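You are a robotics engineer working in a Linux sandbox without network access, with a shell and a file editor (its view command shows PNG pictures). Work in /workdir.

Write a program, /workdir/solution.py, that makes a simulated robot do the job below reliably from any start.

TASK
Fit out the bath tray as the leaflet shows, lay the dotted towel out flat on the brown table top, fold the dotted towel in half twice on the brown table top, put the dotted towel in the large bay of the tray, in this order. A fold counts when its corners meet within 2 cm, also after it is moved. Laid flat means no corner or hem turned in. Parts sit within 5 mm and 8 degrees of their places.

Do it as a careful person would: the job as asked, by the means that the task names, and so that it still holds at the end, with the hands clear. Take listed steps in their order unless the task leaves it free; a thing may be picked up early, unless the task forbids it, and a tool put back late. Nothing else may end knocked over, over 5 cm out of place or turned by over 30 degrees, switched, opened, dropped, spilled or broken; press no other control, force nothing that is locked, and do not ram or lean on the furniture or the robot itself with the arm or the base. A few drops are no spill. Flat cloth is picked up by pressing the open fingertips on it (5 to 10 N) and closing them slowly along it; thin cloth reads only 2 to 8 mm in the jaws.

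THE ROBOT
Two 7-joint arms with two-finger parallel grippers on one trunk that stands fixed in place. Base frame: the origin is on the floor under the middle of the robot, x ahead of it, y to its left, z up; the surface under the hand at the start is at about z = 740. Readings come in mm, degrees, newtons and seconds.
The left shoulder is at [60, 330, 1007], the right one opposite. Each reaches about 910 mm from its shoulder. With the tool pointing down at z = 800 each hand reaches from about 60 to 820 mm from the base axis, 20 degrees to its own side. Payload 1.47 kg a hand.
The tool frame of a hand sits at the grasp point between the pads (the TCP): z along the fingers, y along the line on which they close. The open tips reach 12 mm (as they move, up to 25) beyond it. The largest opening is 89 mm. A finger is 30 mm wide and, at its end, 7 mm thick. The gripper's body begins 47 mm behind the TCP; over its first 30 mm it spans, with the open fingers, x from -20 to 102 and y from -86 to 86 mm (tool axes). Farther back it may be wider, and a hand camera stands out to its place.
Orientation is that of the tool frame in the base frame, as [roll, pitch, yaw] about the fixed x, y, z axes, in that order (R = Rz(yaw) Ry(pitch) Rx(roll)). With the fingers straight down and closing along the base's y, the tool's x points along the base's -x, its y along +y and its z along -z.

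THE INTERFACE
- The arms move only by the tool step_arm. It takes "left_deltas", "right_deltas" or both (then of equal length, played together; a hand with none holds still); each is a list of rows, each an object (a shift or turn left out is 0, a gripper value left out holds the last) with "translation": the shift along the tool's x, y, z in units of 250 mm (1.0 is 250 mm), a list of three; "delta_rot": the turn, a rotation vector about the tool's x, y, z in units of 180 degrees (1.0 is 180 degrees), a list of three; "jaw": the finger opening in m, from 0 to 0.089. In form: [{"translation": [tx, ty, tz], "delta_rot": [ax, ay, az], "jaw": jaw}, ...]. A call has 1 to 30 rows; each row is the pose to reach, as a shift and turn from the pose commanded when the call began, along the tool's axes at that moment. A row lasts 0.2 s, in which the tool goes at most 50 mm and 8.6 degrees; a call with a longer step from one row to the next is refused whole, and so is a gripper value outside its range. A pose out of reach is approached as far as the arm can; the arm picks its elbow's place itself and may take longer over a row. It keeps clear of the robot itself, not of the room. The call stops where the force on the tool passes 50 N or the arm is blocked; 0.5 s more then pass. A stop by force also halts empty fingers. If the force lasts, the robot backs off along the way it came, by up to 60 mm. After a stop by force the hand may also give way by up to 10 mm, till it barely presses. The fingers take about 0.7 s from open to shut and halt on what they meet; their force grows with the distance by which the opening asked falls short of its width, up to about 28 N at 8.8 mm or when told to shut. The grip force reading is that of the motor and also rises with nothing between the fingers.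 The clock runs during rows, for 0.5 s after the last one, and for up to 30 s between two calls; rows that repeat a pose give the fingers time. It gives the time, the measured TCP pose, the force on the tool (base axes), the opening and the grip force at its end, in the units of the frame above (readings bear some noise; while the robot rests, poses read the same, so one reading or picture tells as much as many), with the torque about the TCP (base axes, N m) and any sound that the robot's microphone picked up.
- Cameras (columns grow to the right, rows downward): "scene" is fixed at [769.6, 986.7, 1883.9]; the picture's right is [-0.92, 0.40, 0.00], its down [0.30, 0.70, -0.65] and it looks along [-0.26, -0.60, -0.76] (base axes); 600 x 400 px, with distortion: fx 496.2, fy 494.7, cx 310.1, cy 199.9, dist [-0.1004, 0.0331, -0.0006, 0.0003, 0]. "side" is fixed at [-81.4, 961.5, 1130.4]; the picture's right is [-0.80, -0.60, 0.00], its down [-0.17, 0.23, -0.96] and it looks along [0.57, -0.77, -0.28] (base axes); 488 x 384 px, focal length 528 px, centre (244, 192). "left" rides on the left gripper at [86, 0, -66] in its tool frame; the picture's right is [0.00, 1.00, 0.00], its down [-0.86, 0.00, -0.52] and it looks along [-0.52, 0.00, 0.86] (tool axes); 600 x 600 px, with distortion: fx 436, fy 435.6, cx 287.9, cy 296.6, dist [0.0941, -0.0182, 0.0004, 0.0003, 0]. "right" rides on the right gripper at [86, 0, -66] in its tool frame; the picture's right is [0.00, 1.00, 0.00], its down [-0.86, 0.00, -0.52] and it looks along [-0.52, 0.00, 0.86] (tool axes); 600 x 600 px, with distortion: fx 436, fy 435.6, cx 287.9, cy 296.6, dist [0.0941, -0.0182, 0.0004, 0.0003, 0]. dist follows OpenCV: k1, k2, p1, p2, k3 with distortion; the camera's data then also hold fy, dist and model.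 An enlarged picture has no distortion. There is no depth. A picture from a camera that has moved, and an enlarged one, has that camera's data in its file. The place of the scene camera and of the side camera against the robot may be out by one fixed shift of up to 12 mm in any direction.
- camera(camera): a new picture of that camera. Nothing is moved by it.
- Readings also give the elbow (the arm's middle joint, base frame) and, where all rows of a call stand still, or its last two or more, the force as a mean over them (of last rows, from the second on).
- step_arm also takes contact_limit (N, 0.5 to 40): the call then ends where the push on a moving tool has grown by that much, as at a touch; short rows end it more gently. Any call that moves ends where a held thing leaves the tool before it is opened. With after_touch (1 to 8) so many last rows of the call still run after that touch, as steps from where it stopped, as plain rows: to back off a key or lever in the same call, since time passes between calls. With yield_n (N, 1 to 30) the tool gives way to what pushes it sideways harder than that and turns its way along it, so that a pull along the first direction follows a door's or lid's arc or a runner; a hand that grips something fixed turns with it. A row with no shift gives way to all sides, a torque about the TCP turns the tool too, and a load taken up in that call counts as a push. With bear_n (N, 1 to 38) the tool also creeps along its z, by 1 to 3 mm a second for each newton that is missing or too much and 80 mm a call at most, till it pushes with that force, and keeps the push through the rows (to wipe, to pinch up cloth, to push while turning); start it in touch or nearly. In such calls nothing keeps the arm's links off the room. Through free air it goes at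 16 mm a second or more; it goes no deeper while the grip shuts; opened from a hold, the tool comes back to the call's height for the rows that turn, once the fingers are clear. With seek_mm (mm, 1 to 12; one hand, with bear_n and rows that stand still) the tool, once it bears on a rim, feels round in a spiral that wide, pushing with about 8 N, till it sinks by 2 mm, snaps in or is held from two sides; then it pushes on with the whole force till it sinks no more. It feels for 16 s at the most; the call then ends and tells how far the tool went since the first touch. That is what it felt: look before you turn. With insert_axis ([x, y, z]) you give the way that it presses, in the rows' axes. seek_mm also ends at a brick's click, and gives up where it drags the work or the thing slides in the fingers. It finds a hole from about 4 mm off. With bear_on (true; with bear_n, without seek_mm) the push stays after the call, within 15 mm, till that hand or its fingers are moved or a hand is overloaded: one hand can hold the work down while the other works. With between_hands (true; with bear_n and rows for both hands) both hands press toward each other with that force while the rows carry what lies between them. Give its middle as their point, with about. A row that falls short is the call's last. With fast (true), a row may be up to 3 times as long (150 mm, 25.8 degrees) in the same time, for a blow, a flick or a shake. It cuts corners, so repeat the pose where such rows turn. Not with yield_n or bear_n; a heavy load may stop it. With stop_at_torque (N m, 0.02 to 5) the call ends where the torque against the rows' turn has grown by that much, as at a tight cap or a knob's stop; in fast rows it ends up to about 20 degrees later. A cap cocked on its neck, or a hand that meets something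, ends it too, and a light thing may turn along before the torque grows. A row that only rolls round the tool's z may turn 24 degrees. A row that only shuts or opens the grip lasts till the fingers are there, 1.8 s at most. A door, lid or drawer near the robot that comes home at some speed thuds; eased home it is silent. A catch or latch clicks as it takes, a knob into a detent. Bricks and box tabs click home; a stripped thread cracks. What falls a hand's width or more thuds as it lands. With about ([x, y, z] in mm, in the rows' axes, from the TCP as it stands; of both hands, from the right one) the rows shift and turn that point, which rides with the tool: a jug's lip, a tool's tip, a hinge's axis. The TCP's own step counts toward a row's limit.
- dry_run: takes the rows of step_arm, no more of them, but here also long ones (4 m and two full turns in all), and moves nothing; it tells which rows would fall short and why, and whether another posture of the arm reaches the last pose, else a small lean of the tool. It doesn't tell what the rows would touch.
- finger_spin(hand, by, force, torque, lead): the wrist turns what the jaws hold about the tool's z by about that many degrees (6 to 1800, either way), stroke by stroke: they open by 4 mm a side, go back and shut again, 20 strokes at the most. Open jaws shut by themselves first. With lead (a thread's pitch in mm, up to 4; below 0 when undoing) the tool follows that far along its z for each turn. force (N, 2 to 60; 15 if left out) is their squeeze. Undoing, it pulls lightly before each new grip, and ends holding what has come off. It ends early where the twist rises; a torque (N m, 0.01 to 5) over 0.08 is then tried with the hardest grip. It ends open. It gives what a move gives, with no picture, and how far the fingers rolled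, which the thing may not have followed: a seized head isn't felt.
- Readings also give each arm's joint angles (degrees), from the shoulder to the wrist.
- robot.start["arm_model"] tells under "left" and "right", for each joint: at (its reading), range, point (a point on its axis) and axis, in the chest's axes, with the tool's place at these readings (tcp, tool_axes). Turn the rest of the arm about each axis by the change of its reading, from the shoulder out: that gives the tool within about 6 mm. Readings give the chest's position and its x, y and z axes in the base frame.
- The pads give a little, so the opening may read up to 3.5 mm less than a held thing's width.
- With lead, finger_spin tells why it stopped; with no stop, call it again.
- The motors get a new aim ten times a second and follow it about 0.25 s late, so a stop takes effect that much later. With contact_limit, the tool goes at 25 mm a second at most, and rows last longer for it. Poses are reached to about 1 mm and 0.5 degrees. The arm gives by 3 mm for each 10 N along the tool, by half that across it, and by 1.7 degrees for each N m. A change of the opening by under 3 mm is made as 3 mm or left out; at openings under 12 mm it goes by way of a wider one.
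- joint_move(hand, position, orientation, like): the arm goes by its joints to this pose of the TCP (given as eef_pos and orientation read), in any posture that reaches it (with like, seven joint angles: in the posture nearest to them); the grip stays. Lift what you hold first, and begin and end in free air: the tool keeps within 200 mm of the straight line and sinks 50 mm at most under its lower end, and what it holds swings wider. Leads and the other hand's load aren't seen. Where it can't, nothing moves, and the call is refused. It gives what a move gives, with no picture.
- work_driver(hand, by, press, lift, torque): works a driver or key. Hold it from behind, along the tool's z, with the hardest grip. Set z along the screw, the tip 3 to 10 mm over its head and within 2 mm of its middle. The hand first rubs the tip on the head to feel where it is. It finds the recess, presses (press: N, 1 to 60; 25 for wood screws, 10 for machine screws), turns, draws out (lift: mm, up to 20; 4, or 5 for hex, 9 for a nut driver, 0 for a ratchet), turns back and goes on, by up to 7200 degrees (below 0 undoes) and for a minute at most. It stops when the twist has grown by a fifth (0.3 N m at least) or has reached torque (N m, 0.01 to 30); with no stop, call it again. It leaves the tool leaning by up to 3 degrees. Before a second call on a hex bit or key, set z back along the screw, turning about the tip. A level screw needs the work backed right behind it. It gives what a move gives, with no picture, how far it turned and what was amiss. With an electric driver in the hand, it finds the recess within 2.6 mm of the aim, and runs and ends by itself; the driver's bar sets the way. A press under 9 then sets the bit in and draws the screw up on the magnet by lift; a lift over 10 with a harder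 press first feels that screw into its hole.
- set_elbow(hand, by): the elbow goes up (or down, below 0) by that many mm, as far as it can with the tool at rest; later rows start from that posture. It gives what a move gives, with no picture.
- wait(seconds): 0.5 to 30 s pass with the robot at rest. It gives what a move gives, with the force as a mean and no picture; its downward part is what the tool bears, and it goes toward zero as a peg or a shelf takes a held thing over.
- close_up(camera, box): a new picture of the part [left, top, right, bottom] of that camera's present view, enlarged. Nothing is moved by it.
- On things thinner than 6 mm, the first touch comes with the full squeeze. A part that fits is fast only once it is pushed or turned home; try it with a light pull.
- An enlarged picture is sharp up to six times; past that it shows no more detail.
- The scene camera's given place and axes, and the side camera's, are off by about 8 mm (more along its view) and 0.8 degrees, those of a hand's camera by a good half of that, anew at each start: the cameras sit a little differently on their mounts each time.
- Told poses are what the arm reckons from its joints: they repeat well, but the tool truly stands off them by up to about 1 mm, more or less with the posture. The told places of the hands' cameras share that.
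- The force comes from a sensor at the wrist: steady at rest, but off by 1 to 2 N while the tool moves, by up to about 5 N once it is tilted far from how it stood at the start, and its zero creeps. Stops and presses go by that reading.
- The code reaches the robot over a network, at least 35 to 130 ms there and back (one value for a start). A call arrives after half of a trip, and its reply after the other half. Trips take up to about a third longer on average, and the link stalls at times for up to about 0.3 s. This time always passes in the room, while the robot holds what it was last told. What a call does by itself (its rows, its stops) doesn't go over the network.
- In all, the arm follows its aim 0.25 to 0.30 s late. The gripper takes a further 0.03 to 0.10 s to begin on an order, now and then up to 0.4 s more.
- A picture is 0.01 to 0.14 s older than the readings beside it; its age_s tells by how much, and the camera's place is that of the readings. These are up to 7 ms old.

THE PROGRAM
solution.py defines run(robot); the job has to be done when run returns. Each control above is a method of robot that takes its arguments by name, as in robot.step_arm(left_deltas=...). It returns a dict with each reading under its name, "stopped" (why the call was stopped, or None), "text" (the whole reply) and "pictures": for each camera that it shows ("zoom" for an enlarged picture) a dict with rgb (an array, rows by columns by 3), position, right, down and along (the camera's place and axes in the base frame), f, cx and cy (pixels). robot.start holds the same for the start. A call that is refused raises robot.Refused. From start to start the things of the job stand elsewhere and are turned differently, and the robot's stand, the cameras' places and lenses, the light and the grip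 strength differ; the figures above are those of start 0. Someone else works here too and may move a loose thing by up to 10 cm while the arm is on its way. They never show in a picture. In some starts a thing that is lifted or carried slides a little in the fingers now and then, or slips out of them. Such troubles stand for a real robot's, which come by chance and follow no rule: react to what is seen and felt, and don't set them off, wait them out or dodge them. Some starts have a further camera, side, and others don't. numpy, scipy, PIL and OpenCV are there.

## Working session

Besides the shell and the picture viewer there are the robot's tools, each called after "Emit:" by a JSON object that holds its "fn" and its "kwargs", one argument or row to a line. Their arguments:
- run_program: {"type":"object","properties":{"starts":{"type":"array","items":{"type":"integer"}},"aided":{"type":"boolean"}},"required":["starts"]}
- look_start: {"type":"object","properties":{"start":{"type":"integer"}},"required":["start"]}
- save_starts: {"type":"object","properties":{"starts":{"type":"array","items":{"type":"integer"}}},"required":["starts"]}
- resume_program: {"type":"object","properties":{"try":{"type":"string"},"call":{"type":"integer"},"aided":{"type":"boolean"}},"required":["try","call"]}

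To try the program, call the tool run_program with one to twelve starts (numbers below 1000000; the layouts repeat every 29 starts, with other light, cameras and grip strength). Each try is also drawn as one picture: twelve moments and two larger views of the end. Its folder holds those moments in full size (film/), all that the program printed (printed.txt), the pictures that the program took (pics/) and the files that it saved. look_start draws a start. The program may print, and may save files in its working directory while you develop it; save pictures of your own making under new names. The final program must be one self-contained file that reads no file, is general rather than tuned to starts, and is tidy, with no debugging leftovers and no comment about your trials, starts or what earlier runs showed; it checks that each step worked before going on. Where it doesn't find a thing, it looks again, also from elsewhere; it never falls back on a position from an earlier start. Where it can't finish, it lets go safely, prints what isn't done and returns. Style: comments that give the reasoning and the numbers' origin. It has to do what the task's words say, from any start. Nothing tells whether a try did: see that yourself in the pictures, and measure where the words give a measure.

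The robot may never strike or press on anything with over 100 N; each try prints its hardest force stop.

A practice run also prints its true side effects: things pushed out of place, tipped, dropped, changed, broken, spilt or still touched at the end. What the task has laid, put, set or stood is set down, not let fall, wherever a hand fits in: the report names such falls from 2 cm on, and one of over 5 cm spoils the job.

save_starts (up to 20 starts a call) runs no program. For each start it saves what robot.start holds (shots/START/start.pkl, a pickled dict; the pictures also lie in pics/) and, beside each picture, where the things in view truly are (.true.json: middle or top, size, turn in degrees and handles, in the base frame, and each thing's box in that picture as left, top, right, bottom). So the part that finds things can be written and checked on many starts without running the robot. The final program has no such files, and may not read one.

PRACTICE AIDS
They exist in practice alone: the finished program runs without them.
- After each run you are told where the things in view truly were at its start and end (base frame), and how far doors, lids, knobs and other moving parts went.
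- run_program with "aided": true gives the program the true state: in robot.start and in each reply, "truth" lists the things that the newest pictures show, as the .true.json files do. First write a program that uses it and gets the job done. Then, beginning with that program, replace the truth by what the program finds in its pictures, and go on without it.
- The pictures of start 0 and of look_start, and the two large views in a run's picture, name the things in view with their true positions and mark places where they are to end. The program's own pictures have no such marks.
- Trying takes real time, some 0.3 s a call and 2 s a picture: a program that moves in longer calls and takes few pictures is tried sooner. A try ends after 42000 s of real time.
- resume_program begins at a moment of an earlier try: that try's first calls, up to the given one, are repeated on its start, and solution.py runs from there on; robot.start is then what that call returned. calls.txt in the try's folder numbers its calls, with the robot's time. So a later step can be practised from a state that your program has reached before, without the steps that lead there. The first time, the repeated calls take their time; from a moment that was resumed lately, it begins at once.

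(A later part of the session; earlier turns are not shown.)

```bash
cd /workdir && cat src/h_towel.py
```

```text
# ---------------------------------------------------------------------------------------------
# Handling cloth
# ---------------------------------------------------------------------------------------------

LAYER = 1.9             # the cloth's thickness, as the fingertips feel it
BITE = 36.0             # how far in from a corner the inner finger comes down
SKEWS = (0, 10, -10, 20, -20)
AHEAD, LEFTWARD = np.eye(2)
SHUTTING = np.r_[np.linspace(OPEN, 0, 14), 0, 0]    # openings, one a row, that shut the jaws slowly

# Ways to get a finger under cloth: the hand's lean, by how much a hem overhangs the table, and
# how deep the finger goes. The lesser ones are for a table close to the robot.
SCOOPS = ((45, 38, 41), (35, 30, 30), (25, 23, 20))


def fingertips(pose):
    """The middle of the shut fingers' ends (30 by 14), at the height of their lowest edge."""
    axes = tool_axes(pose)
    return pose[:3] + axes[:, 2] * tip_length(0) - UP * (abs(axes[2, :2]) @ [15, 7])


def tip_pose(hand, point, heading, lean=(0, 0), kept=np.zeros(2)):
    """The pose with the shut fingertips at this point, turned and leant as the arm needs it.

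    Its lean in the direction `kept` is not lessened for that.
    """
    pose = off_the_stops(hand, np.array([*point, heading, *lean], float))
    outward = unit(pose[:2] - shoulder(hand)[:2])
    for _ in range(40):
        pose[:3] += point - fingertips(pose)
        spare = spare_reach(hand, pose)
        if 7 < spare < 500:
            break
        change = outward * np.sign(100 - spare)
        pose[4:] += unit(change - min(change @ kept, 0) * kept)
    return pose


def pad_end(pose, opening, side):
    """The lower edge of the pad that stands to this side."""
    axes = tool_axes(pose)
    return pose[:3] + axes @ [0, np.sign(axes[:2, 1] @ side) * opening / 2, tip_length(opening)]


def with_pad_at(point, attitude, opening, side):
    """The pose with this heading and lean that has that edge at the point."""
    pose = np.array([*point, *attitude], float)
    return shifted(pose, point - pad_end(pose, opening, side))


def arms_meet(poses, margin=0):
    """Seen from above, a wrist has to stay 130 from the other forearm, and the hands 8 apart."""
    wrists = {hand: (pose[:3] - 247 * tool_axes(pose)[:, 2])[:2] for hand, pose in poses.items()}
    arms = min(norm(np.linspace(wrists[hand], shoulder(hand)[:2]) - wrists[OTHER[hand]]).min()
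               for hand in SIDE)
    hands = clearance(poses['left'], 30, np.vstack(hand_parts(poses['right'], 30)), floor=False)
    return min(arms - 130, hands - 8) < margin


def lean_apart(poses, hands):
    """Lean these hands to their own sides, about their fingertips, till the arms are clear."""
    poses = dict(poses)
    for hand in list(hands) * 14:
        pose = poses[hand]
        if -SIDE[hand] * pose[5] > 34 or not arms_meet(poses):
            break
        poses[hand] = tip_pose(hand, fingertips(pose), pose[3], pose[4:] - [0, 3 * SIDE[hand]])
    return poses


def kept_apart(ways):
    """The same ways, with the hands leaning apart wherever two come close."""
    if len(ways) == 1:
        return ways
    stages = [lean_apart(zip(ways, poses), SIDE) for poses in zip(*ways.values())]
    return {hand: [stage[hand] for stage in stages] for hand in ways}


class Pinch:
    """A hand's way to take cloth, with the jaws closing along the tip's inward way.

    The inner finger comes down `bite` in from the edge and stays, while the outer one sweeps
    the edge up to it. `facing` is the side to which the hand's camera looks.
    """

    lean = 0

    def __init__(self, hand, tip, facing, layers=1):
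        self.hand, self.tip, self.facing, self.layers = hand, tip, facing, layers
        self.bite = BITE + 8 * (layers - 1)     # the outer layers have farther to go round
        self.opening, self.jaws = self.bite + 10, self.bite * tip.inward
        shut, wide = at_height([tip.bite(self.bite), tip.bite(self.bite / 2 - 5)], TABLE)
        heading = in_range(hand, [*wide, angle_of(tip.inward) + 90 * facing, 0, 0])[3]
        self.hover = tip_pose(hand, wide + 140 * UP, heading)
        self.inward, lean = toward(self.hover[3] - 90 * facing), 0
        for point, opening in ((shut, 0), (wide, self.opening)):
            straddle = self.straddle(layers * LAYER - 1, opening)
            lean = tip_pose(hand, point, heading, lean + straddle, self.inward)[4:] - straddle
        self.pose = tip_pose(hand, wide, heading, lean, self.inward)
        self.strain = norm(self.pose[4:])
        # Lifting straight up would drag the towel along.
        self.lifted = tip_pose(hand, shut + [*12 * self.inward, 24], heading)
        # On which side of the jaws, along the tool's x, a true corner's long hem comes out.
        self.long_side = 0 if tip.hems is None else -np.sign(toward(self.pose[3]) @ tip.hems[0])

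    def straddle(self, step, opening):
        """The lean that has the outer finger on the table and the inner one a step higher."""
        return np.degrees(step / (max(opening, 0.3 * self.opening) + 7)) * self.inward


class Scoop:
    """A hand's way to take cloth by its faces, where it hangs over the table's edge.

    The hand leans inward. Its lower finger goes down past the hem, in under it and up, and
    stays there while the upper one shuts. Unlike a pinch, this puts no lasting bend in the cloth
    and cannot miss a layer. The grip is a tip on a hem, with its place given from the corner.
    """

    long_side = 0

    def __init__(self, hand, corner, grip, facing, layers, edge, lean, depth):
        self.hand, self.corner, self.facing, self.lean = hand, corner, facing, lean
        self.rest = grip, facing, layers, edge, lean, depth
        self.tip, inward = grip.moved(corner.place), grip.inward
        tip, sideways = self.tip, grip.is_sideways
        # The pad, 30 wide, keeps 5 from the table. Its face must not push the hem away, and a
        # side hem droops by 17 across it.
        room = min(edge - 5 - 15 * abs(inward[1]) - tip.place[0], 6 + 8 * layers)
        under = min(np.inf if sideways else room / inward[0],
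                    (depth - 17 * sideways) * np.tan(np.radians(lean)) - 3)
        self.bite = under + 3.5
        # Where the jaws leave the cloth, from the corner; shutting on a hem draws it in a little.
        self.jaws = grip.bite(self.bite + 4 * layers * (abs(inward).max() > 0.9))
        heading = in_range(hand, [*tip.place, TABLE, angle_of(inward) + 90 * facing, 0, 0])[3]
        marks = [(-8, 70, OPEN), (-8, -0.4 * depth, OPEN), (under, -depth, OPEN), (under, 0, OPEN)]
        marks += [(self.bite, 8, opening) for opening in (OPEN, *SHUTTING[:-1])]
        poses = [with_pad_at(at_height(tip.bite(along), TABLE + height), [heading, *lean * inward],
                             opening, -inward) for along, height, opening in marks]
        self.way, self.shutting, self.pose = poses[:5], poses[4:], poses[-1]
        self.hover = shifted(poses[0], [55 * sideways, 0, 0])   # or a finger would hide the hem

    def at(self, corner):
        return Scoop(self.hand, corner, *self.rest)


class ClothHands:
    """Looks at the towel, takes it, carries it and lets go of it."""

    def __init__(self, cell):
        self.cell = cell
        self.centre = None      # about where the towel is
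        self.holds = {}         # by hand: the pinch with which it has the towel

    # Looking -----------------------------------------------------------------------------------

    def find(self):
        cell = self.cell
        for lookouts in (LOOKOUTS, MORE_LOOKOUTS):
            if len(cell.heap) == 0:
                cell.note_heap([view for hand in SIDE for view in cell.scan(hand, lookouts)])
        if len(cell.heap) == 0:
            raise Trouble('the towel was not found')
        self.centre, cell.heap = np.median(cell.heap, 0)[:2], np.empty((0, 3))

    def overview(self, height=520, top=TABLE + LAYER):
        """See the whole towel from above, with a hand that holds nothing."""
        cell = self.cell
        if self.centre is None:
            self.find()
        far_right = self.centre[1] < max(-180, cell.things[TRAY].centre[1] + 143)
        hand = 'right' if 'left' in self.holds or far_right and not self.holds else 'left'
        if OTHER[hand] not in self.holds:
            cell.park(OTHER[hand])
        for _ in range(3):
            # Aimed short of the middle, as the fingers fill the picture's lowest third.
            point = at_height(self.centre - 0.22 * height * AHEAD, TABLE)
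            view = cell.look_at(hand, point, height, 180, 10)
            cloth = Cloth(view, self.centre, 330, top + 1, cell.hand_parts(OTHER[hand]))
            if cloth.area < 5000:
                self.centre = None
                raise Trouble('the towel is no longer where it was')
            last, self.centre = self.centre, cloth.box().mean(0)
            if self.holds or not cloth.cut.any() or norm(self.centre - last) < 15:
                break
        return cloth

    def look_closely(self, grasp):
        """Go over the place with open jaws and look again."""
        cell, hand = self.cell, grasp.hand
        self.make_room(hand, grasp.pose, grasp.hover)
        cell.travel(hand, grasp.hover, OPEN)
        return Cloth(cell.look(hand), grasp.tip.bite(20), 110, covers=cell.hand_parts(OTHER[hand]))

    def aim(self, pinch, leeway):
        """The pinch as a close look has it; a single corner or a side hem is measured anew."""
        hand, tip, cloth = pinch.hand, pinch.tip, self.look_closely(pinch)
        if pinch.layers > 1 and tip.is_sideways:
            nearest = max(tip.place[0] - 55, self.cell.table_edge + 25)
            return self.fitting(hand, cloth.onto_side(tip, nearest), pinch.facing, 2)
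        for seen in cloth.tips() if pinch.layers == 1 else ():
            shift = norm(seen.place - tip.place)
            if shift < leeway and seen.inward @ tip.inward > 0.6:
                aimed = Pinch(hand, seen, pinch.facing)
                better = seen.hems is not None or tip.hems is None or shift > 10
                return aimed if better and self.can_pinch(aimed) else pinch
        if not cloth.is_at(tip.bite(pinch.bite)):
            raise Trouble('the towel has moved')
        return pinch

    # Taking and letting go ---------------------------------------------------------------------

    def is_clear(self, hand, way, opening):
        points = self.cell.obstacles()
        return (all(reachable(hand, pose) for pose in way)
                and all(clearance(pose, opening, points) > 2 for pose in way[::-1]))

    def first_clear(self, plans, opening=10):
        for ways in map(kept_apart, plans):
            if all(self.is_clear(hand, way, opening) for hand, way in ways.items()):
                return ways
        raise Trouble('there is no room to lay the towel')

    def can_pinch(self, pinch, margin=0):
        """Leant by more than 10 degrees, a pad's far end stands 5 mm off the cloth."""
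        opening = pinch.opening + 2 * (pinch.layers - 1 + margin)
        return (pinch.strain + margin < 10.5 and pinch.pose[0] > self.cell.table_edge
                and self.is_clear(pinch.hand, [pinch.hover, pinch.pose], opening))

    def fitting(self, hand, tip, facing, layers, margin=0):
        """The pinch at this tip, a little askew if there is no room for it otherwise."""
        tips = [Tip(tip.place, toward(angle_of(tip.inward) + skew)) for skew in SKEWS]
        pinches = [Pinch(hand, each, facing, layers) for each in tips]
        return next((pinch for pinch in pinches if self.can_pinch(pinch, margin)), pinches[0])

    def make_room(self, hand, *way):
        """Get the other hand out of the way of these poses: it parks, or leans if it has cloth."""
        cell, other = self.cell, OTHER[hand]
        for pose in way:
            poses = {hand: pose, other: cell.pose(other)}
            if other in self.holds and arms_meet(poses):
                leant = lean_apart(poses, [other])[other]
                cell.move(self.first_clear({other: [shifted(leant, rise * UP)]}
                                           for rise in (0, 20, 40)))
            elif other not in self.holds and arms_meet(poses, 35):
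                cell.park(other)

    def touch(self, hand, pose, opening, height):
        """Feel down toward a pose from that far above; gives it as it is at the first touch."""
        cell = self.cell
        cell.move({hand: shifted(pose, height * UP)}, opening=opening)
        cell.glide({hand: shifted(pose, -5 * UP)}, step=4, contact_limit=3)
        return lifted_to(pose, cell.place(hand)[2] + 0.3 * max(cell.force(hand)[2], 0))

    def close_on(self, pinch):
        """Press the open fingertips down, shut them slowly and lift what they have."""
        cell, hand, widest = self.cell, pinch.hand, pinch.opening
        self.make_room(hand, pinch.pose, pinch.lifted)
        pose = self.touch(hand, pinch.pose, widest, 20 if pinch.tip.score > 0.6 else 45)
        anchor = pad_end(pose, widest, pinch.inward)
        gap = np.clip(pad_end(pose, widest, -pinch.inward)[2] - TABLE - 1, 0, 9) * pinch.tip.free

        def standing(opening):
            leant = pose + [0, 0, 0, 0, *pinch.straddle(gap, opening)]
            return shifted(leant, anchor - pad_end(leant, opening, pinch.inward))

        if gap > LAYER:
            anchor = pad_end(self.touch(hand, standing(widest), widest, 6), widest, pinch.inward)
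        openings = np.r_[widest, np.linspace(widest, 0, int(widest / 6) + 2), 0, 0]
        # Arm and pads give 0.45 mm a newton, so 3.5 mm past the first touch press with 8 N. The
        # fingers are a row late, and a row that moved them alone would wait for them.
        path = [shifted(standing(opening), (0.4 * (row % 2) - 3.7) * UP)
                for row, opening in enumerate([widest, *openings[:-1]])]
        cell.play({hand: path}, openings)
        cell.glide({hand: pinch.lifted}, step=15)
        if self.has_cloth(hand):
            self.holds[hand] = pinch

    def has_cloth(self, hand):
        return 1.0 < self.cell.opening(hand) < 22

    def take(self, *pinches):
        """Pinch with one hand after the other; one that misses looks and tries again."""
        if not all(map(self.can_pinch, pinches)):
            raise Trouble('the hands cannot take the towel where it lies')
        for pinch in pinches:
            for leeway in (25, 50, 50):
                if pinch.hand not in self.holds:
                    self.close_on(self.aim(pinch, leeway))
            if pinch.hand not in self.holds:
                raise Trouble(f'the {pinch.hand} hand does not get hold of the towel')

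    def grasp_for(self, hand, corner, grip, facing, layers=1):
        """The best scoop that has room once the corner is slid out, else a pinch where it lies."""
        edge, points = self.cell.table_edge, np.vstack([self.cell.obstacles(), PLATE])
        for lean, overhang, depth in SCOOPS:
            # Staggered layers need a deeper bite. But from 30 on a hem may droop straight down,
            # and a finger that comes from the side would then crumple it.
            overhang = 26 if grip.is_sideways else min(overhang, 27 + 3 * layers)
            scoop = Scoop(hand, corner.moved([edge - overhang - corner.place[0], 0]), grip, facing,
                          layers, edge, lean, depth)
            if scoop.bite > 9 and all(
                    reachable(hand, pose) and clearance(pose, OPEN, points, floor=False) > 2
                    for pose in (scoop.hover, *scoop.way)):
                return scoop
        return self.fitting(hand, grip.moved(corner.place), facing, layers)

    def take_by_faces(self, corners, grasps, top=TABLE + LAYER):
        """Slide these corners out to where their scoops want them, and take them; pinch the rest."""
        cell, edge = self.cell, self.cell.table_edge
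        presses, shifts, scoops = {}, {}, {}
        for corner, grasp in zip(corners, grasps):
            if grasp.lean:
                # The fingers press 17 from the table's edge at the least; the cloth lags by 3.
                # Slid by one end, a strip turns, and its corner goes a tenth farther than they do.
                shift = (grasp.corner.place - corner.place) * (1 - 0.1 * grasp.tip.is_sideways)
                press = edge + 17 - min(shift[0], 0), grasp.tip.bite(40)[1] - shift[1]
                presses[grasp.hand] = Tip(np.array(press), grasp.tip.inward)
                shifts[grasp.hand], scoops[grasp.hand] = [shift + 3 * unit(shift)], grasp
        if scoops:
            self.slide(presses, shifts, top, 0)
            for hand, scoop in scoops.items():
                scoops[hand] = scoop.at(self.look_closely(scoop).onto_side(scoop.corner, edge + 5))
            cell.move({hand: scoop.way for hand, scoop in scoops.items()}, step=14)
            cell.play({hand: each.shutting for hand, each in scoops.items()}, SHUTTING)
            self.holds.update(scoops)
            if not all(map(self.has_cloth, scoops)):
                raise Trouble('the towel was not caught at the edge of the table')
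        self.take(*(grasp for grasp in grasps if not grasp.lean))

    def carry(self, ways, step=30):
        self.cell.move(ways, step=step)
        if not all(map(self.has_cloth, self.holds)):
            raise Trouble('the towel slipped out')

    def let_go(self, hand, outward):
        """Open, and lay the end that stood in the jaws over outward, as the cloth keeps a bend.

        The inner finger stays at first, then swings round the bend so as not to drag, and pats
        the end down.
        """
        cell, pose = self.cell, self.cell.pose(hand)
        root = at_height(fingertips(pose), TABLE)
        openings = np.array([10, 20, 30, 30])
        marks = [(0, 7), *zip(openings / 2, [8] * 4), (15, 18), (29, 18), (37, 10), (39, 0)]
        points = [root + [*out * outward, rise] for out, rise in marks]
        # Close to the leaflet the hand leans away from it, and at worst leaves the swing out.
        way = self.first_clear(({hand: [tip_pose(hand, point, pose[3], (lean, 0))
                                        for point in points[:count]]}
                                for count in (9, 6) for lean in (0, 10, 20, 30)),
                               30)[hand]
        self.make_room(hand, way[0])
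        if norm(pose - way[0]) > 4:
            cell.glide({hand: way[0]})
        cell.play({hand: way[1:5]}, openings)
        self.holds.pop(hand, None)
        if way[6:]:
            cell.glide({hand: way[5:]}, step=6, contact_limit=5)
        cell.move({hand: [backed_off(cell.pose(hand), 40), backed_off(way[3], 100)]})

    def withdraw(self, outwards):
        """Open, and draw these hands' outer fingers out level from under the cloth."""
        cell, anchors = self.cell, {}
        for hand, outward in outwards.items():
            anchors[hand] = pad_end(cell.pose(hand), 0, outward)
            self.holds.pop(hand, None)

        def path(hand, marks):
            return [with_pad_at(anchors[hand] + [*out * outwards[hand], 0], cell.pose(hand)[3:],
                                opening, outwards[hand]) for opening, out in marks]

        cell.play({hand: path(hand, [(0, 0), (12, 0), (12, 0), (24, 0), (24, 0)]) for hand in outwards}, [12, 12, 24, 24, 24])
        self.probe('opened')
        cell.play({hand: path(hand, [(24, 8), (34, 16), (44, 24), (44, 32)]) for hand in outwards}, [34, 44, 44, 44])
        self.probe('out')
        cell.glide({hand: [tip_pose(hand, anchors[hand] + [*30 * outward, rise], cell.pose(hand)[3],
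                                    cell.pose(hand)[4:]) for rise in (30, 110)]
                    for hand, outward in outwards.items()}, step=25)

    def probe(self, tag):
        pass

    # Smoothing ---------------------------------------------------------------------------------

    def iron(self, edges, top=TABLE + LAYER, depth=55):
        """Flatten what is curled or turned over at these hands' edges, whose top is that high.

        It is a pinch played backward: the inner finger holds the cloth down `depth` in, while
        the outer one skims outward, rising a little to lift a hook over, and pats the very edge.
        """
        cell = self.cell
        ahead = np.r_[depth - 20, depth - 20, np.linspace(depth - 20, 2, int(depth / 8)), 2, 2, 2]
        openings = depth - 7 - ahead        # the finger's end is 7 thick
        heights = np.interp(ahead, (2, 11, 23, 40), (2, 5, 3.5, 3))
        heights[-2:] = -4

        def way(hand, edge, facing, tilt):
            pin = at_height(edge.bite(depth), top - 2.5)
            heading = in_range(hand, [*pin, angle_of(edge.inward) + 90 * facing, 0, 0])[3]
            upright = tip_pose(hand, at_height(edge.bite(depth / 2), top), heading,
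                               tilt * toward(heading))
            poses = []
            for opening, height in zip(np.r_[openings[0], openings[:-1]], np.r_[3, heights[:-1]]):
                lean = min((height + 1) / (opening + 7), 0.14)
                pose = upright.copy()
                pose[4:] -= (np.degrees(lean) + upright[4:] @ edge.inward) * edge.inward
                lift = 7 * max(lean, 0) + 15 * abs(tool_axes(pose)[2, 0])
                poses.append(shifted(pose, pin + lift * UP - pad_end(pose, opening, edge.inward)))
            return [shifted(poses[0], 7 * UP), *poses, shifted(poses[-1], 15 * UP)]

        ways = {}
        for skew, (hand, edge) in itertools.product(SKEWS, edges.items()):
            if hand in ways:
                continue
            edge = Tip(edge.place, toward(angle_of(edge.inward) + skew))
            options = [way(hand, edge, facing, tilt) for tilt in (0, 8, -8) for facing in (1, -1)]
            heading = cell.pose(hand)[3]
            for each in sorted(options, key=lambda way: 20 * norm(way[-1][4:])
                               + abs(way[0][3] - heading)):
                if self.is_clear(hand, [each[0], each[-2]], depth - 9):
                    ways.setdefault(hand, each)
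        together = len(ways) == 2 and not arms_meet({hand: way[0] for hand, way in ways.items()})
        for group in [ways] if together else [{hand: ways[hand]} for hand in ways]:
            for hand, poses in group.items():
                self.make_room(hand, poses[0])
                cell.travel(hand, shifted(poses[0], 45 * UP), openings[0])
            cell.move({hand: poses[0] for hand, poses in group.items()}, step=25)
            cell.play(group, np.r_[openings[0], openings, openings[-1]])
            cell.move({hand: shifted(poses[-1], 80 * UP) for hand, poses in group.items()})

    def point_at(self, hand, corner, top, depth):
        """Bring the shut fingers over the cloth inside a corner; gives the pose that is on it."""
        cell, point = self.cell, at_height(corner.bite(depth), top)
        for spin, lean in itertools.product((90, 135, 45, 0), (0, 12, 24)):
            headings = [in_range(hand, [*point, heading, 0, 0])[3]
                        for heading in angle_of(corner.inward) + spin + np.array([0, 180])]
            for heading in sorted(headings, key=lambda heading: abs(heading - cell.pose(hand)[3])):
                pose = tip_pose(hand, point, heading, -lean * corner.inward)
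                if self.is_clear(hand, [pose], 25):
                    self.make_room(hand, pose, shifted(pose, 100 * UP))
                    cell.travel(hand, shifted(pose, 60 * UP), 0)
                    return pose
        raise Trouble(f'the {hand} hand cannot get at a corner')

    def slide(self, corners, shifts, top=TABLE + LAYER, depth=34):
        """Press these hands' fingertips on inside corners, and take the cloth through shifts."""
        cell, ways = self.cell, {}
        for hand, corner in corners.items():
            pose = self.touch(hand, self.point_at(hand, corner, top - 2, depth), 0, 18)
            marks = np.repeat([(0, 0), *shifts[hand]], 2, 0)    # 2 mm past the touch are 4 N
            ways[hand] = [shifted(pose, [*shift, -2]) for shift in marks]
            ways[hand].append(shifted(ways[hand][-1], 16 * UP))
        cell.move(ways, step=9)
        cell.move({hand: shifted(way[-1], 75 * UP) for hand, way in ways.items()})
```

```bash
cd /workdir && cat src/i_fold.py
```

```text
# ---------------------------------------------------------------------------------------------
# Spreading, folding and stowing the towel
# ---------------------------------------------------------------------------------------------

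# The ways of the folds. A row tells how far the jaws are from their last place and how high, at
# what angle the side hem then leaves them, and the share of the hand's lean toward the cloth.
# Any pull rolls the crease on for good, so the last rows follow the end of a sagging chain.
#
# In the first fold the towel is hung up and draped over the table's edge, its lower half is
# drawn out flat, and the hands come back over it.
DRAPE = np.array([(-60, 60, 30, 0.5), (-87, 190, 65, 0), (-97, 335, 90, 0), (-77, 255, 90, 0),
                  (103, 165, 110, 0), (208, 145, 115, 0), (150, 122, 95, 0), (95, 103, 75, 0),
                  (48, 75, 55, 0.3), (17, 38, 30, 0.7), (2, 9, 0, 1)])
# In the second, the strip is first turned square again; lifting its end then draws the other in.
ARC = np.array([(-182, 18, 10, 0.9), (-182, 140, 45, 0), (-182, 265, 80, 0), (-172, 175, 90, 0),
                (-132, 148, 100, 0.3), (-70, 108, 115, 0), (-24, 48, 135, 0), (-9, 25, 160, -0.7),
                (-1, 9, 180, -1)])
INSET = 20              # from the table's edge to the hems that a fold lays down
TRAIL_ANGLES = (90, 100, 130, 165, 180)
HANDS = ('right', 'left')       # in the order of a frame's corners
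INWARDS = toward([45, -45, 135, 225])

# Where the hands take a corner for the folds. Leaning along its own forearm would flip the right
# wrist over, and leaning straight back would bring the left one up against its shoulder.
NEAR_GRIPS = Tip(20 * LEFTWARD, AHEAD), Tip(np.zeros(2), INWARDS[1])
SIDE_GRIP = Tip(6 * AHEAD, LEFTWARD)


def trail(end, forward, drop, drag):
    """Points for the fingertips that lay down cloth which hangs `drop` below them.

    Its lower end lands while the hand is already moving on, so it trails and is not tucked under.
    """
    marks = ((drop + drag + 25, drop + 35), (0.8 * drop + 0.9 * drag, 0.8 * drop),
             (0.42 * drop + 0.6 * drag, 0.38 * drop), (30 + 0.2 * drag, 27), (0, 7))
    return [at_height(end - back * forward, TABLE + height) for back, height in marks]


def corner_way(hand, heading, points, edges, pitches=0):
    """Poses through these points, from this heading on, with the tool's x along the edges.

    The fingers point as far down as they then can, but for their pitch toward the tool's y.
    """
    way = []
    for point, edge, (cos, sin) in zip(points, edges, toward(np.zeros(len(points)) + pitches)):
        down = unit(edge * edge[2] - UP)
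        along = cos * down + sin * np.cross(down, edge)
        pose = pose_from(point, np.array([edge, np.cross(along, edge), along]).T, heading)
        heading = pose[3]
        way.append(tip_pose(hand, point, heading, pose[4:]))
    return way


def pad_edges(across, forward, angles, tilt=0.7):
    """How the pads' lower edge has to run for a held corner to stay smooth: at 45 to both hems.

    One hem goes `across` to the other hand; the other leaves at these angles from `forward`,
    downward at 90 and backward at 180. A shorter `forward` or a lesser tilt spares the wrist.
    """
    return unit([[*across - cos * forward, tilt * sin] for cos, sin in toward(angles)])


def held_way(grasp, across, forward, points, angles, leans):
    """Poses that carry a corner or the middle of a hem, leaning toward the cloth as it lay."""
    slant = abs(grasp.tip.inward @ across) > 0.5
    edges = pad_edges(across, slant * forward, angles, slant * 0.7)
    edges *= np.sign(tool_axes(grasp.pose)[:2, 0] @ across)
    return corner_way(grasp.hand, grasp.pose[3], points, edges, -grasp.facing * leans)


def crease_pinch(corner):
    """At the strip's right end, just short of its crease, which stands up as a loop."""
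    return Pinch('left', Tip(corner + (SHORT / 2 - 22) * AHEAD, LEFTWARD), 1, 2)


def by_hands(frame, wanted):
    """These corners of the frame, the near and then the far ones, each by the hand on its side."""
    for pair in sorted({k // 2 for k in wanted}):
        yield {HANDS[k % 2]: frame[k] for k in wanted if k // 2 == pair}


class Folder(ClothHands):
    """Each step looks first, does one thing, and gives the step that is to follow.

    The towel is laid out beside the tray with its long hems across. Both folds bring corners
    together at the table's near edge, where the hands can take them by their faces.
    """

    def __init__(self, cell):
        super().__init__(cell)
        self.shunned = []       # places where pinching has led nowhere
        self.kept = []          # pinches that were kept from one laying down to the next
        self.touch_ups = []     # what has been tried since the towel was last laid or folded
        self.retry = None       # the step to go on with after a trouble
        self.corner = self.find_room()

    def tray_side(self):
        return self.cell.things[TRAY].skin[:, 1].max()

    def find_room(self):
        """Where the flat towel's far right corner had best be, for the hands to do both folds."""
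        edge, points = self.cell.table_edge, self.cell.obstacles()
        tree = cKDTree(points[points[:, 2] < TABLE + 30, :2])

        def ease(y):
            right, left = map(Tip, grid([edge + INSET], (y, y + LONG)), INWARDS)
            grasps = [('right', right, NEAR_GRIPS[0], -1), ('left', left, NEAR_GRIPS[1], -1),
                      ('right', right, SIDE_GRIP, -1, 2)]
            strain = crease_pinch(np.array([edge - 30, y])).strain
            return sum(self.grasp_for(*each).lean for each in grasps) - 3 * strain - y / 15

        def room(corner):
            towel = corner + grid(np.linspace(-SHORT, 0, 30), np.linspace(0, LONG, 30))
            return min(corner[0] - SHORT - edge, tree.query(towel)[0].min() / 2 - 10, INSET + 5)

        # It may come to lie 20 farther right than meant; the table ends 800 left of the tray.
        ys = self.tray_side() + np.arange(60, 360, 20)
        y = ys[1 + np.argmax(np.convolve([ease(y) for y in ys], (1, 1), 'valid'))]
        return max(grid(edge + SHORT + np.arange(0, 40, 3), [y]), key=room)

    # Spreading ---------------------------------------------------------------------------------

    def promise(self, pinch):
        tried = sum(norm(place - pinch.tip.place) < 55 for place in self.shunned)
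        return pinch.tip.score - 0.4 * tried

    def merit(self, pair):
        """How much two pinches promise: most do two true corners with a long hem between them."""
        left, right = (self.cell.pose(pinch.hand) if pinch.hand in self.holds else pinch.pose
                       for pinch in pair)
        line = (left - right)[:2]
        swing = wrap(angle_of(line) - 90)
        if norm(line) < 170 or abs(swing) > 120:
            return -np.inf
        merit = min(norm(line), 300) / 600 - abs(swing) / 900 - 0.8 * (norm(line) > LONG + 10)
        for pinch in pair:
            if pinch.hand not in self.holds:
                tip, to_other = pinch.tip, -SIDE[pinch.hand] * unit(line)
                merit += self.promise(pinch)
                if tip.hems is not None:
                    merit += (tip.hems @ to_other > 0.85) @ [0.5, -0.3]
                # Turning to the hang should not wind the cloth round.
                twist = wrap(angle_of(tip.inward) - angle_of(to_other))
                merit -= abs(pinch.pose[3] - 180 * SIDE[pinch.hand] - swing - twist) / 600
        return merit

    def choose(self, tips):
        """Pinches for the empty hands; a single one if no two hands can take it at once."""
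        options = {}
        for hand in SIDE:
            pinches = (Pinch(hand, tip, facing) for tip in tips for facing in (1, -1))
            options[hand] = ([self.holds[hand]] if hand in self.holds
                             else list(filter(self.can_pinch, pinches)))
        best = max(itertools.product(*options.values()), key=self.merit, default=None)
        if best and self.merit(best) > -1:
            # The near one first: it can then lean out from under the other's forearm.
            return sorted((pinch for pinch in best if pinch.hand not in self.holds),
                          key=lambda pinch: pinch.pose[0])
        singles = options['left'] + options['right']
        if self.holds or not singles:
            raise Trouble('the towel offers no place to take it by')
        return [max(singles, key=self.promise)]

    def stretch(self):
        """Hang the towel between the hands and part them till it is taut; gives the span."""
        cell = self.cell
        poses = {hand: cell.pose(hand) for hand in SIDE}
        left, right = (fingertips(pose) for pose in poses.values())
        apart, swing = norm((left - right)[:2]), wrap(angle_of(left - right) - 90)
        span = min(apart - 10, 330)
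        start, top = (left + right) / 2, at_height(self.corner + [-260, LONG / 2], TABLE + 330)
        ways = {hand: [] for hand in SIDE}
        for share, rise in ((0, 0.25), (0.25, 0.65), (0.5, 0.9), (0.75, 1), (1, 1)):
            middle = start + (top - start) * [share, share, rise]
            half = toward(90 + (1 - share) * swing) * (apart + rise * (span - apart)) / 2
            for hand, pose in poses.items():
                heading = pose[3] + share * (180 * SIDE[hand] - pose[3])
                ways[hand].append(tip_pose(hand, middle + [*SIDE[hand] * half, 0], heading))
        self.carry(kept_apart(ways), 45)
        cell.glide({hand: shifted(way[-1], [0, SIDE[hand] * (440 - span) / 2, 0])
                    for hand, way in ways.items()}, step=5, contact_limit=2.5)
        return norm(fingertips(cell.pose('left')) - fingertips(cell.pose('right')))

    def lay(self, span, drop, drag, facings=None):
        """Go from the hang down and ahead to where the far hem is to lie."""
        def ways(hand, shift):
            side = SIDE[hand]
            end = self.corner + shift + [-0.7 * BITE, 0.7 * BITE + span * (side > 0)]
            # Dragging draws the near hem out; the hands keep 180 from the robot's middle.
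            points = trail(end, AHEAD, drop, min(drag, end[0] - drop - 205))
            for swing, lean in itertools.product((1, 0.6), (0, 12, 24)):    # away from the leaflet
                edges = np.eye(3)[[0] * len(points)]
                if facings:
                    edges = facings[hand] * pad_edges(-side * LEFTWARD, swing * AHEAD, TRAIL_ANGLES)
                way = corner_way(hand, 180 * side, points, edges)
                way[2:] = [tip_pose(hand, point, pose[3], pose[4:] + lean * AHEAD)
                           for point, pose in zip(points[2:], way[2:])]
                if self.is_clear(hand, way, 14):
                    yield way

        shifts = ([0, 0], [-8, 10], [10, -10], [-16, 25], [30, 0], [-30, 45], [-45, 70])
        plans = ({hand: next(ways(hand, shift), None) for hand in SIDE} for shift in shifts)
        self.carry(self.first_clear(plan for plan in plans if all(plan.values())), 35)

    def lay_open(self, span):
        """Lay it by a diagonal or a short hem, so that its other two corners lie open.

        By a diagonal, the half that hung toward the robot ends on top. The hand whose long hem
        runs along that half keeps its hold, and the other is to take that hem's far end.
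        """
        keeper, drop = 'right', LONG - 25
        if span > LONG - 50:
            keeper, drop = min(HANDS, key=lambda hand: self.holds[hand].long_side), 245
        self.lay(span - 10, drop, min(self.corner[0] - self.cell.table_edge - drop - 50, 30))
        pinch, freed = self.holds[keeper], [OTHER[keeper]]
        if pinch.tip.hems is None and span < 430 or self.kept.count(pinch) == 2:
            freed.append(keeper)
        self.kept.append(pinch)
        self.shunned = [self.cell.place(freed[0])[:2]]
        for hand in freed:
            self.let_go(hand, SIDE[hand] * LEFTWARD)

    def draw_out(self, hand):
        """Lift the towel with one hand, and lay it down at its full length along the table."""
        cell = self.cell
        if self.holds.pop(OTHER[hand], None):
            cell.grip(OPEN, OTHER[hand])
        cell.park(OTHER[hand])
        pose, outward = cell.pose(hand), SIDE[hand] * LEFTWARD
        roll = np.clip(wrist_roll(hand, pose), -150, 150)

        def with_roll(point):
            heading = angle_of(point - shoulder(hand)) + SIDE[hand] * (180 + roll)
            return tip_pose(hand, point, heading)

        end = np.array([self.corner[0] - 190, self.tray_side() + 330]) + 235 * outward
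        ways = self.first_clear({hand: list(map(with_roll, trail(end, outward, 390, drag)))}
                                for drag in (20, -50, -110))
        cell.travel(hand, with_roll(at_height(fingertips(pose), TABLE + 430)))
        self.carry(ways, 45)
        self.centre = end - 210 * outward
        self.let_go(hand, outward)

    def put_down(self):
        """Leave the towel to the hand that more surely has a corner."""
        self.draw_out(max(self.holds, key=lambda hand: self.holds[hand].tip.score))

    def spread(self, corners=()):
        """Take the towel by two points, or by these near corners, and lay it down anew.

        The span between the hands tells which points they were.
        """
        cell = self.cell
        tips = [Tip(corner.bite(max(corner.missing - 3, 0)), corner.inward) for corner in corners]
        grasps = self.near_grasps(tips) if tips else ()
        if grasps and all(grasp.lean for grasp in grasps):
            self.take_by_faces(tips, grasps)
        else:
            pinches = self.choose(tips or self.overview().tips())
            self.shunned += [pinch.tip.place for pinch in pinches]
            self.take(*pinches)
        self.shunned, self.touch_ups = [], []
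        self.centre = self.corner + [-SHORT / 2, LONG / 2]
        facings = {hand: pinch.long_side or np.sign(
            cell.axes(hand)[:, 0] @ (cell.place(OTHER[hand]) - cell.place(hand)))
            for hand, pinch in self.holds.items()}
        span = self.stretch() if len(self.holds) == 2 else 0
        # Between the jaws a short hem spans about 270, a long one 360 and a diagonal 440.
        if 320 < span < 400:
            self.lay(span - 1, SHORT - 0.7 * BITE, 100, facings)
            # If it does not lie flat now, one of these two was no true corner.
            self.shunned = [cell.place(hand)[:2] for hand in SIDE] * 3
            for hand, side in SIDE.items():
                self.let_go(hand, unit(AHEAD + side * LEFTWARD))
            return self.smooth
        if span > 235:
            self.lay_open(span)
        else:
            self.put_down()
        return self.spread

    def smooth(self):
        """See to the corners and pull out wrinkles; fold the towel once it lies flat."""
        cloth, done = self.overview(), self.touch_ups
        frame = self.unrolled(cloth.frame(), SHORT)
        turned_in = [k for k in range(4) if frame[k].missing > 7.5]
        slacks = [SHORT, SHORT, LONG, LONG] - cloth.sides()
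        if slacks.max() > 50 or cloth.area < 0.88 * LONG * SHORT:
            return self.unfold if cloth.measures(SHORT / 2, LONG) else self.spread
        if turned_in and all(done.count(k) < 2 for k in turned_in):
            done += turned_in
            for corners in by_hands(frame, turned_in):
                self.iron(corners, depth=np.clip(40 + 2 * max(
                    corner.missing for corner in corners.values()), 55, 95))
        elif turned_in or slacks[:2].max() > 18 or cloth.area < 0.95 * LONG * SHORT:
            # What strokes don't bring out is tucked under; taken by its near hem, it turns over.
            return self.spread(frame[:2])
        elif slacks[2:].max() > 10 and done.count('tug') < 3:
            done.append('tug')
            right, left = frame[:2] if slacks[2] > slacks[3] else frame[2:]
            # 10 mm past taut and back, so that the cloth does not snap back.
            pulls = np.outer(slacks[2:].max() + [10, 3], unit(left.place - right.place)) / 2
            self.slide({'right': right, 'left': left}, {'right': -pulls, 'left': pulls})
        else:
            return self.fold(frame[:2])
        return self.smooth

    # Folding -----------------------------------------------------------------------------------

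    def unrolled(self, frame, depth):
        """An overhanging hem droops and so seems short; the far side tells where it ends."""
        for near, far in zip(frame[:2], frame[2:]):
            if near.place[0] < self.cell.table_edge - 15:
                near.place[0] = min(near.place[0], far.place[0] - depth + 3)
        return frame

    def near_grasps(self, corners):
        """For the flat towel's near corners; sliding them out also squares them with the edge."""
        right, left = (corner.place for corner in corners)
        middle, grasps = max((right + left)[1] / 2, self.corner[1] + LONG / 2 - 20), []
        for hand, corner, inward, grip in zip(HANDS, corners, INWARDS, NEAR_GRIPS):
            place = np.array([corner.place[0], middle + SIDE[hand] * norm(left - right) / 2])
            scoop = self.grasp_for(hand, Tip(place, inward), grip, -1)
            near = scoop.lean and norm(scoop.corner.place - corner.place) < 130
            grasps.append(scoop if near else self.fitting(hand, corner, -1, 1))
        return grasps

    def clear_way(self, hand, ways):
        return self.first_clear({hand: way} for way in ways)[hand]

    def stray(self, hand, mate):
        """Look how far from its expected place the corner below this hand has come to lie."""
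        return np.array([*Cloth(self.cell.look(hand), mate.place, 130).stray(mate), 0])

    def fold(self, corners):
        """Take the near corners, turn the far half under, and lay them on that half's corners."""
        places = grid([self.cell.table_edge + INSET], self.corner[1] + np.array([1, LONG - 1]))
        mates = dict(zip(HANDS, map(Tip, places, INWARDS)))
        ahead, height, angles, shares = DRAPE.T

        def ways(grasp):
            # The rows are for jaws 16 from the hem; a deeper bite shrinks them about the crease.
            x, y = mates[grasp.hand].place + [SHORT / 2, grasp.jaws[1]]
            scale = (SHORT / 2 - grasp.jaws[0]) / (SHORT / 2 - 16)
            x = x + scale * (ahead + 16 - SHORT / 2)
            # The hands keep 185 from the robot's middle, and if need be lean off the leaflet.
            points = np.c_[np.maximum(x, 185), y + 0 * x, TABLE + LAYER + scale * height]
            for away, lean in itertools.product((0, 15, 30), (45, 30, 15, 0)):
                leans = np.maximum(lean * shares, away * (ahead > 100))
                yield held_way(grasp, -SIDE[grasp.hand] * LEFTWARD, AHEAD, points,
                               np.minimum(angles, 115 - away), leans)

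        self.take_by_faces(corners, self.near_grasps(corners))
        way = {hand: self.clear_way(hand, ways(self.holds[hand])) for hand in HANDS}
        self.carry({hand: poses[:-3] for hand, poses in way.items()})
        self.centre = places.mean(0) + SHORT / 4 * AHEAD
        strays = {hand: self.stray(hand, mate) for hand, mate in mates.items()}
        self.carry({hand: [shifted(pose, strays[hand]) for pose in poses[-3:]]
                    for hand, poses in way.items()}, 20)
        self.retry = self.fold_again
        self.withdraw({hand: -grasp.tip.inward for hand, grasp in self.holds.items()})
        return self.fold_again

    def fold_again(self):
        """Fold the strip's right end over: its corners in one hand, its crease in the other."""
        cell, top = self.cell, TABLE + 2 * LAYER
        cloth = self.overview(440, top)
        if not cloth.measures(SHORT / 2, LONG):
            return self.unfold
        corner = Tip(self.unrolled(cloth.frame(), SHORT / 2)[0].place, INWARDS[0])
        grasp = self.grasp_for('right', corner, SIDE_GRIP, -1, 2)
        self.take_by_faces([corner], [grasp, crease_pinch(grasp.tip.place - SIDE_GRIP.place)], top)
        right, left = (self.holds[hand] for hand in HANDS)
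        # The other end is drawn in as far as the tray allows, for the right hand has to get there.
        mate = Tip(np.array([cell.table_edge + INSET + 20, max(85, self.tray_side() + 235)]),
                   INWARDS[1])
        aside, height, angles, shares = ARC.T
        points = mate.place + SIDE_GRIP.place + np.outer(aside - right.jaws[1], LEFTWARD)
        points[:2, 1] += np.array([1, 0.5]) * (right.tip.bite(right.bite)[1] - 8 - points[0, 1])
        points = at_height(points, top + height)
        # The pinch has gathered some 8 mm of the hem between the hands, and holds it farther in.
        beside = points + np.c_[left.tip.place[0] - right.tip.place[0] - 8 + 0 * aside,
                                (left.jaws - right.jaws)[1] * toward(angles) * [1, -1]]
        rights = self.clear_way('right', (held_way(
            right, AHEAD, LEFTWARD, points, angles, lean * shares) for lean in (45, 35, 25, 15, 0)))
        lefts = held_way(left, AHEAD, LEFTWARD, beside, angles, np.interp(angles, (90, 135), (0, -30)))
        # Leaning, the right wrist would meet the left forearm; so it waits till the left is done.
        ways = self.first_clear([{'right': [*rights[:-2], shifted(rights[-3], [8, 0, 0])],
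                                  'left': [*lefts[:-2], lefts[-1]]}])
        self.carry({hand: way[:-3] for hand, way in ways.items()})
        self.centre = mate.place + [SHORT / 4, -LONG / 4]
        stray = self.stray('right', mate)
        self.carry({hand: [shifted(pose, stray) for pose in way[-3:]]
                    for hand, way in ways.items()}, 20)
        self.retry = self.stow
        self.withdraw({'left': LEFTWARD})
        cell.park('left')
        self.carry({'right': [shifted(pose, stray) for pose in rights[-2:]]}, 20)
        self.withdraw({'right': LEFTWARD})
        cell.park('right')
        end = mate.place + stray[:2] + (SHORT / 2 - 30) * AHEAD
        self.iron({'left': Tip(end, -LEFTWARD)}, top + 2 * LAYER, left.bite + 28)
        return self.stow

    def unfold(self):
        """A pinch with both fingers on the cloth takes the top layer alone; the rest falls open."""
        frame = self.overview(440).frame()
        pinches = [Pinch('right', Tip(corner.bite(depth), corner.inward, free=0), facing, 2)
                   for depth in (30, 60) for corner in frame for facing in (-1, 1)]
        self.take(next(filter(self.can_pinch, pinches), pinches[0]))
        self.put_down()
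        return self.spread

    # Stowing -----------------------------------------------------------------------------------

    def swivel(self, middle, goal, angle, top):
        """Press the open fingertips on the folded towel and turn it from this angle to along x."""
        cell = self.cell
        cell.park('left')
        start, end = (np.array([*place, top + tip_length(70), heading, 0, 0])
                      for place, heading in ((middle, angle - 90), (goal, -90)))
        cell.travel('right', shifted(start, 70 * UP), 70)
        press = (self.touch('right', start, 70, 25) - start)[:3] - 2.5 * UP
        start, end = shifted(start, press), shifted(end, press)
        moved = shifted(start, (end - start)[:3])
        self.first_clear([{'right': [start, moved, end]}], 70)
        cell.move({'right': [start, start, moved, end, end, shifted(end, 20 * UP)]}, step=9)
        cell.move({'right': shifted(end, 100 * UP)})
        self.centre = goal

    def stow(self):
        """Turn the second fold's crease to the table's edge, take it there, and lay it in the bay.

        Held by the middle of that stiff edge the towel hangs flat, and as it is trailed in over
        the tray's near wall, its corners come last and cannot be tucked under.
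        """
        cell, top = self.cell, TABLE + 4 * LAYER
        cloth = self.overview(340, top)
        crosswise = cloth.measures(SHORT / 2, LONG / 2)
        if not crosswise and not cloth.measures(LONG / 2, SHORT / 2):
            return self.unfold
        places = np.array([corner.place for corner in cloth.frame()])
        angle = angle_of(((-1, 1, -1, 1) if crosswise else (-1, -1, 1, 1)) @ places)
        if abs(angle) > 10:
            goal = np.maximum(places.mean(0), (cell.table_edge + 125, self.tray_side() + 155))
            self.swivel(places.mean(0), goal, angle, top)
            return self.stow
        corner, crease = Tip(places[1], INWARDS[1]), Tip((places[0] - places[1]) / 2, toward(angle))
        cell.view_tray()
        grasp, tray = self.grasp_for('right', corner, crease, -1, 2), cell.things[TRAY]
        floor = tray.world(BAY_FLOOR)
        lift = [tip_pose('right', at_height(grasp.tip.bite(ahead), TABLE + height), grasp.pose[3],
                         share * grasp.lean * crease.inward)
                for ahead, height, share in ((55, 60, 0.5), (100, 150, 0), (150, 305, 0))]

        def way_in(lean):
            """Down outside of the wall and round its rim. A sharp bend at the jaws would stay
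            and fan the layers out, so a hand that has no room to lean lets go higher up."""
            marks = ((-152, 300, 0), (-152, 190, 0), (-85, 170, 0), (-10, 115, 0.3),
                     (40, 68, 0.7), (99 - grasp.jaws[0], 46 - 0.6 * lean, 1))
            way = [tip_pose('right', floor + tray.axes @ [ahead, -6, height], wrap(tray.yaw) - 90,
                            -share * lean * tray.axes[:2, 0]) for ahead, height, share in marks]
            return {'right': [*way, backed_off(way[-1], 70)]}

        way = self.first_clear(map(way_in, (35, 25, 15, 0)), 26)['right']
        self.take_by_faces([corner], [grasp], top)
        self.carry({'right': lift + way[:-1]})
        self.centre, self.retry, self.touch_ups, self.holds = floor[:2], self.inspect, [], {}
        cell.grip(26, 'right')
        cell.move({'right': way[-1]}, step=12)
        return self.inspect

    def inspect(self):
        """The folded towel has to lie whole within the bay."""
        tray = self.cell.things[TRAY]
        floor = tray.world(BAY_FLOOR)
        top = floor[2] + 4 * LAYER
        cloth = self.overview(400, top)
        if not 0.2 < cloth.area / (LONG * SHORT) < 0.31:
            return self.unfold
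        beyond = abs(tray.local(at_height(cloth.outline, top)) - BAY_FLOOR)[:, :2] - BAY_SIZE / 2
        if beyond.max() < 4:
            return None
        self.slide({'right': Tip(self.centre - 34 * AHEAD, AHEAD)},
                   {'right': [floor[:2] - self.centre]}, top)
        return self.inspect

    def recover(self):
        """Let go of what lies on the table, lay down what still hangs, and draw back."""
        cell = self.cell
        self.holds = {hand: pinch for hand, pinch in self.holds.items() if self.has_cloth(hand)}
        with contextlib.suppress(*TROUBLES):
            for hand in SIDE:
                if cell.place(hand)[2] < TABLE + 80:
                    self.holds.pop(hand, None)
                    cell.grip(max(cell.opening(hand), 30), hand)
                    back = backed_off(cell.pose(hand), 50)
                    cell.glide({hand: [back, lifted_to(back, TABLE + 150)]})
            if self.holds:
                self.put_down()
            for hand in SIDE:
                cell.park(hand)
        if not self.holds:
            with contextlib.suppress(Trouble):
                cell.straighten()

    def run(self):
        """Go from step to step; if one keeps leading nowhere, shake the towel out and begin anew.

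        Tells if the towel is stowed. One pass takes some 15 steps, so there is room for three.
        """
        step, repeats = self.spread, 0
        self.recover()
        for _ in range(45):
            self.retry = step
            try:
                following = step()
            except TROUBLES as trouble:
                print(f'Trying again: {trouble}.')
                following, repeats = self.retry, repeats + 3
                self.recover()
            if following is None:
                return True
            repeats = repeats + 1 if following == step else 0
            if repeats >= 10:
                following, repeats = self.spread if step == self.unfold else self.unfold, 0
            step = following
        self.recover()
        return False
```

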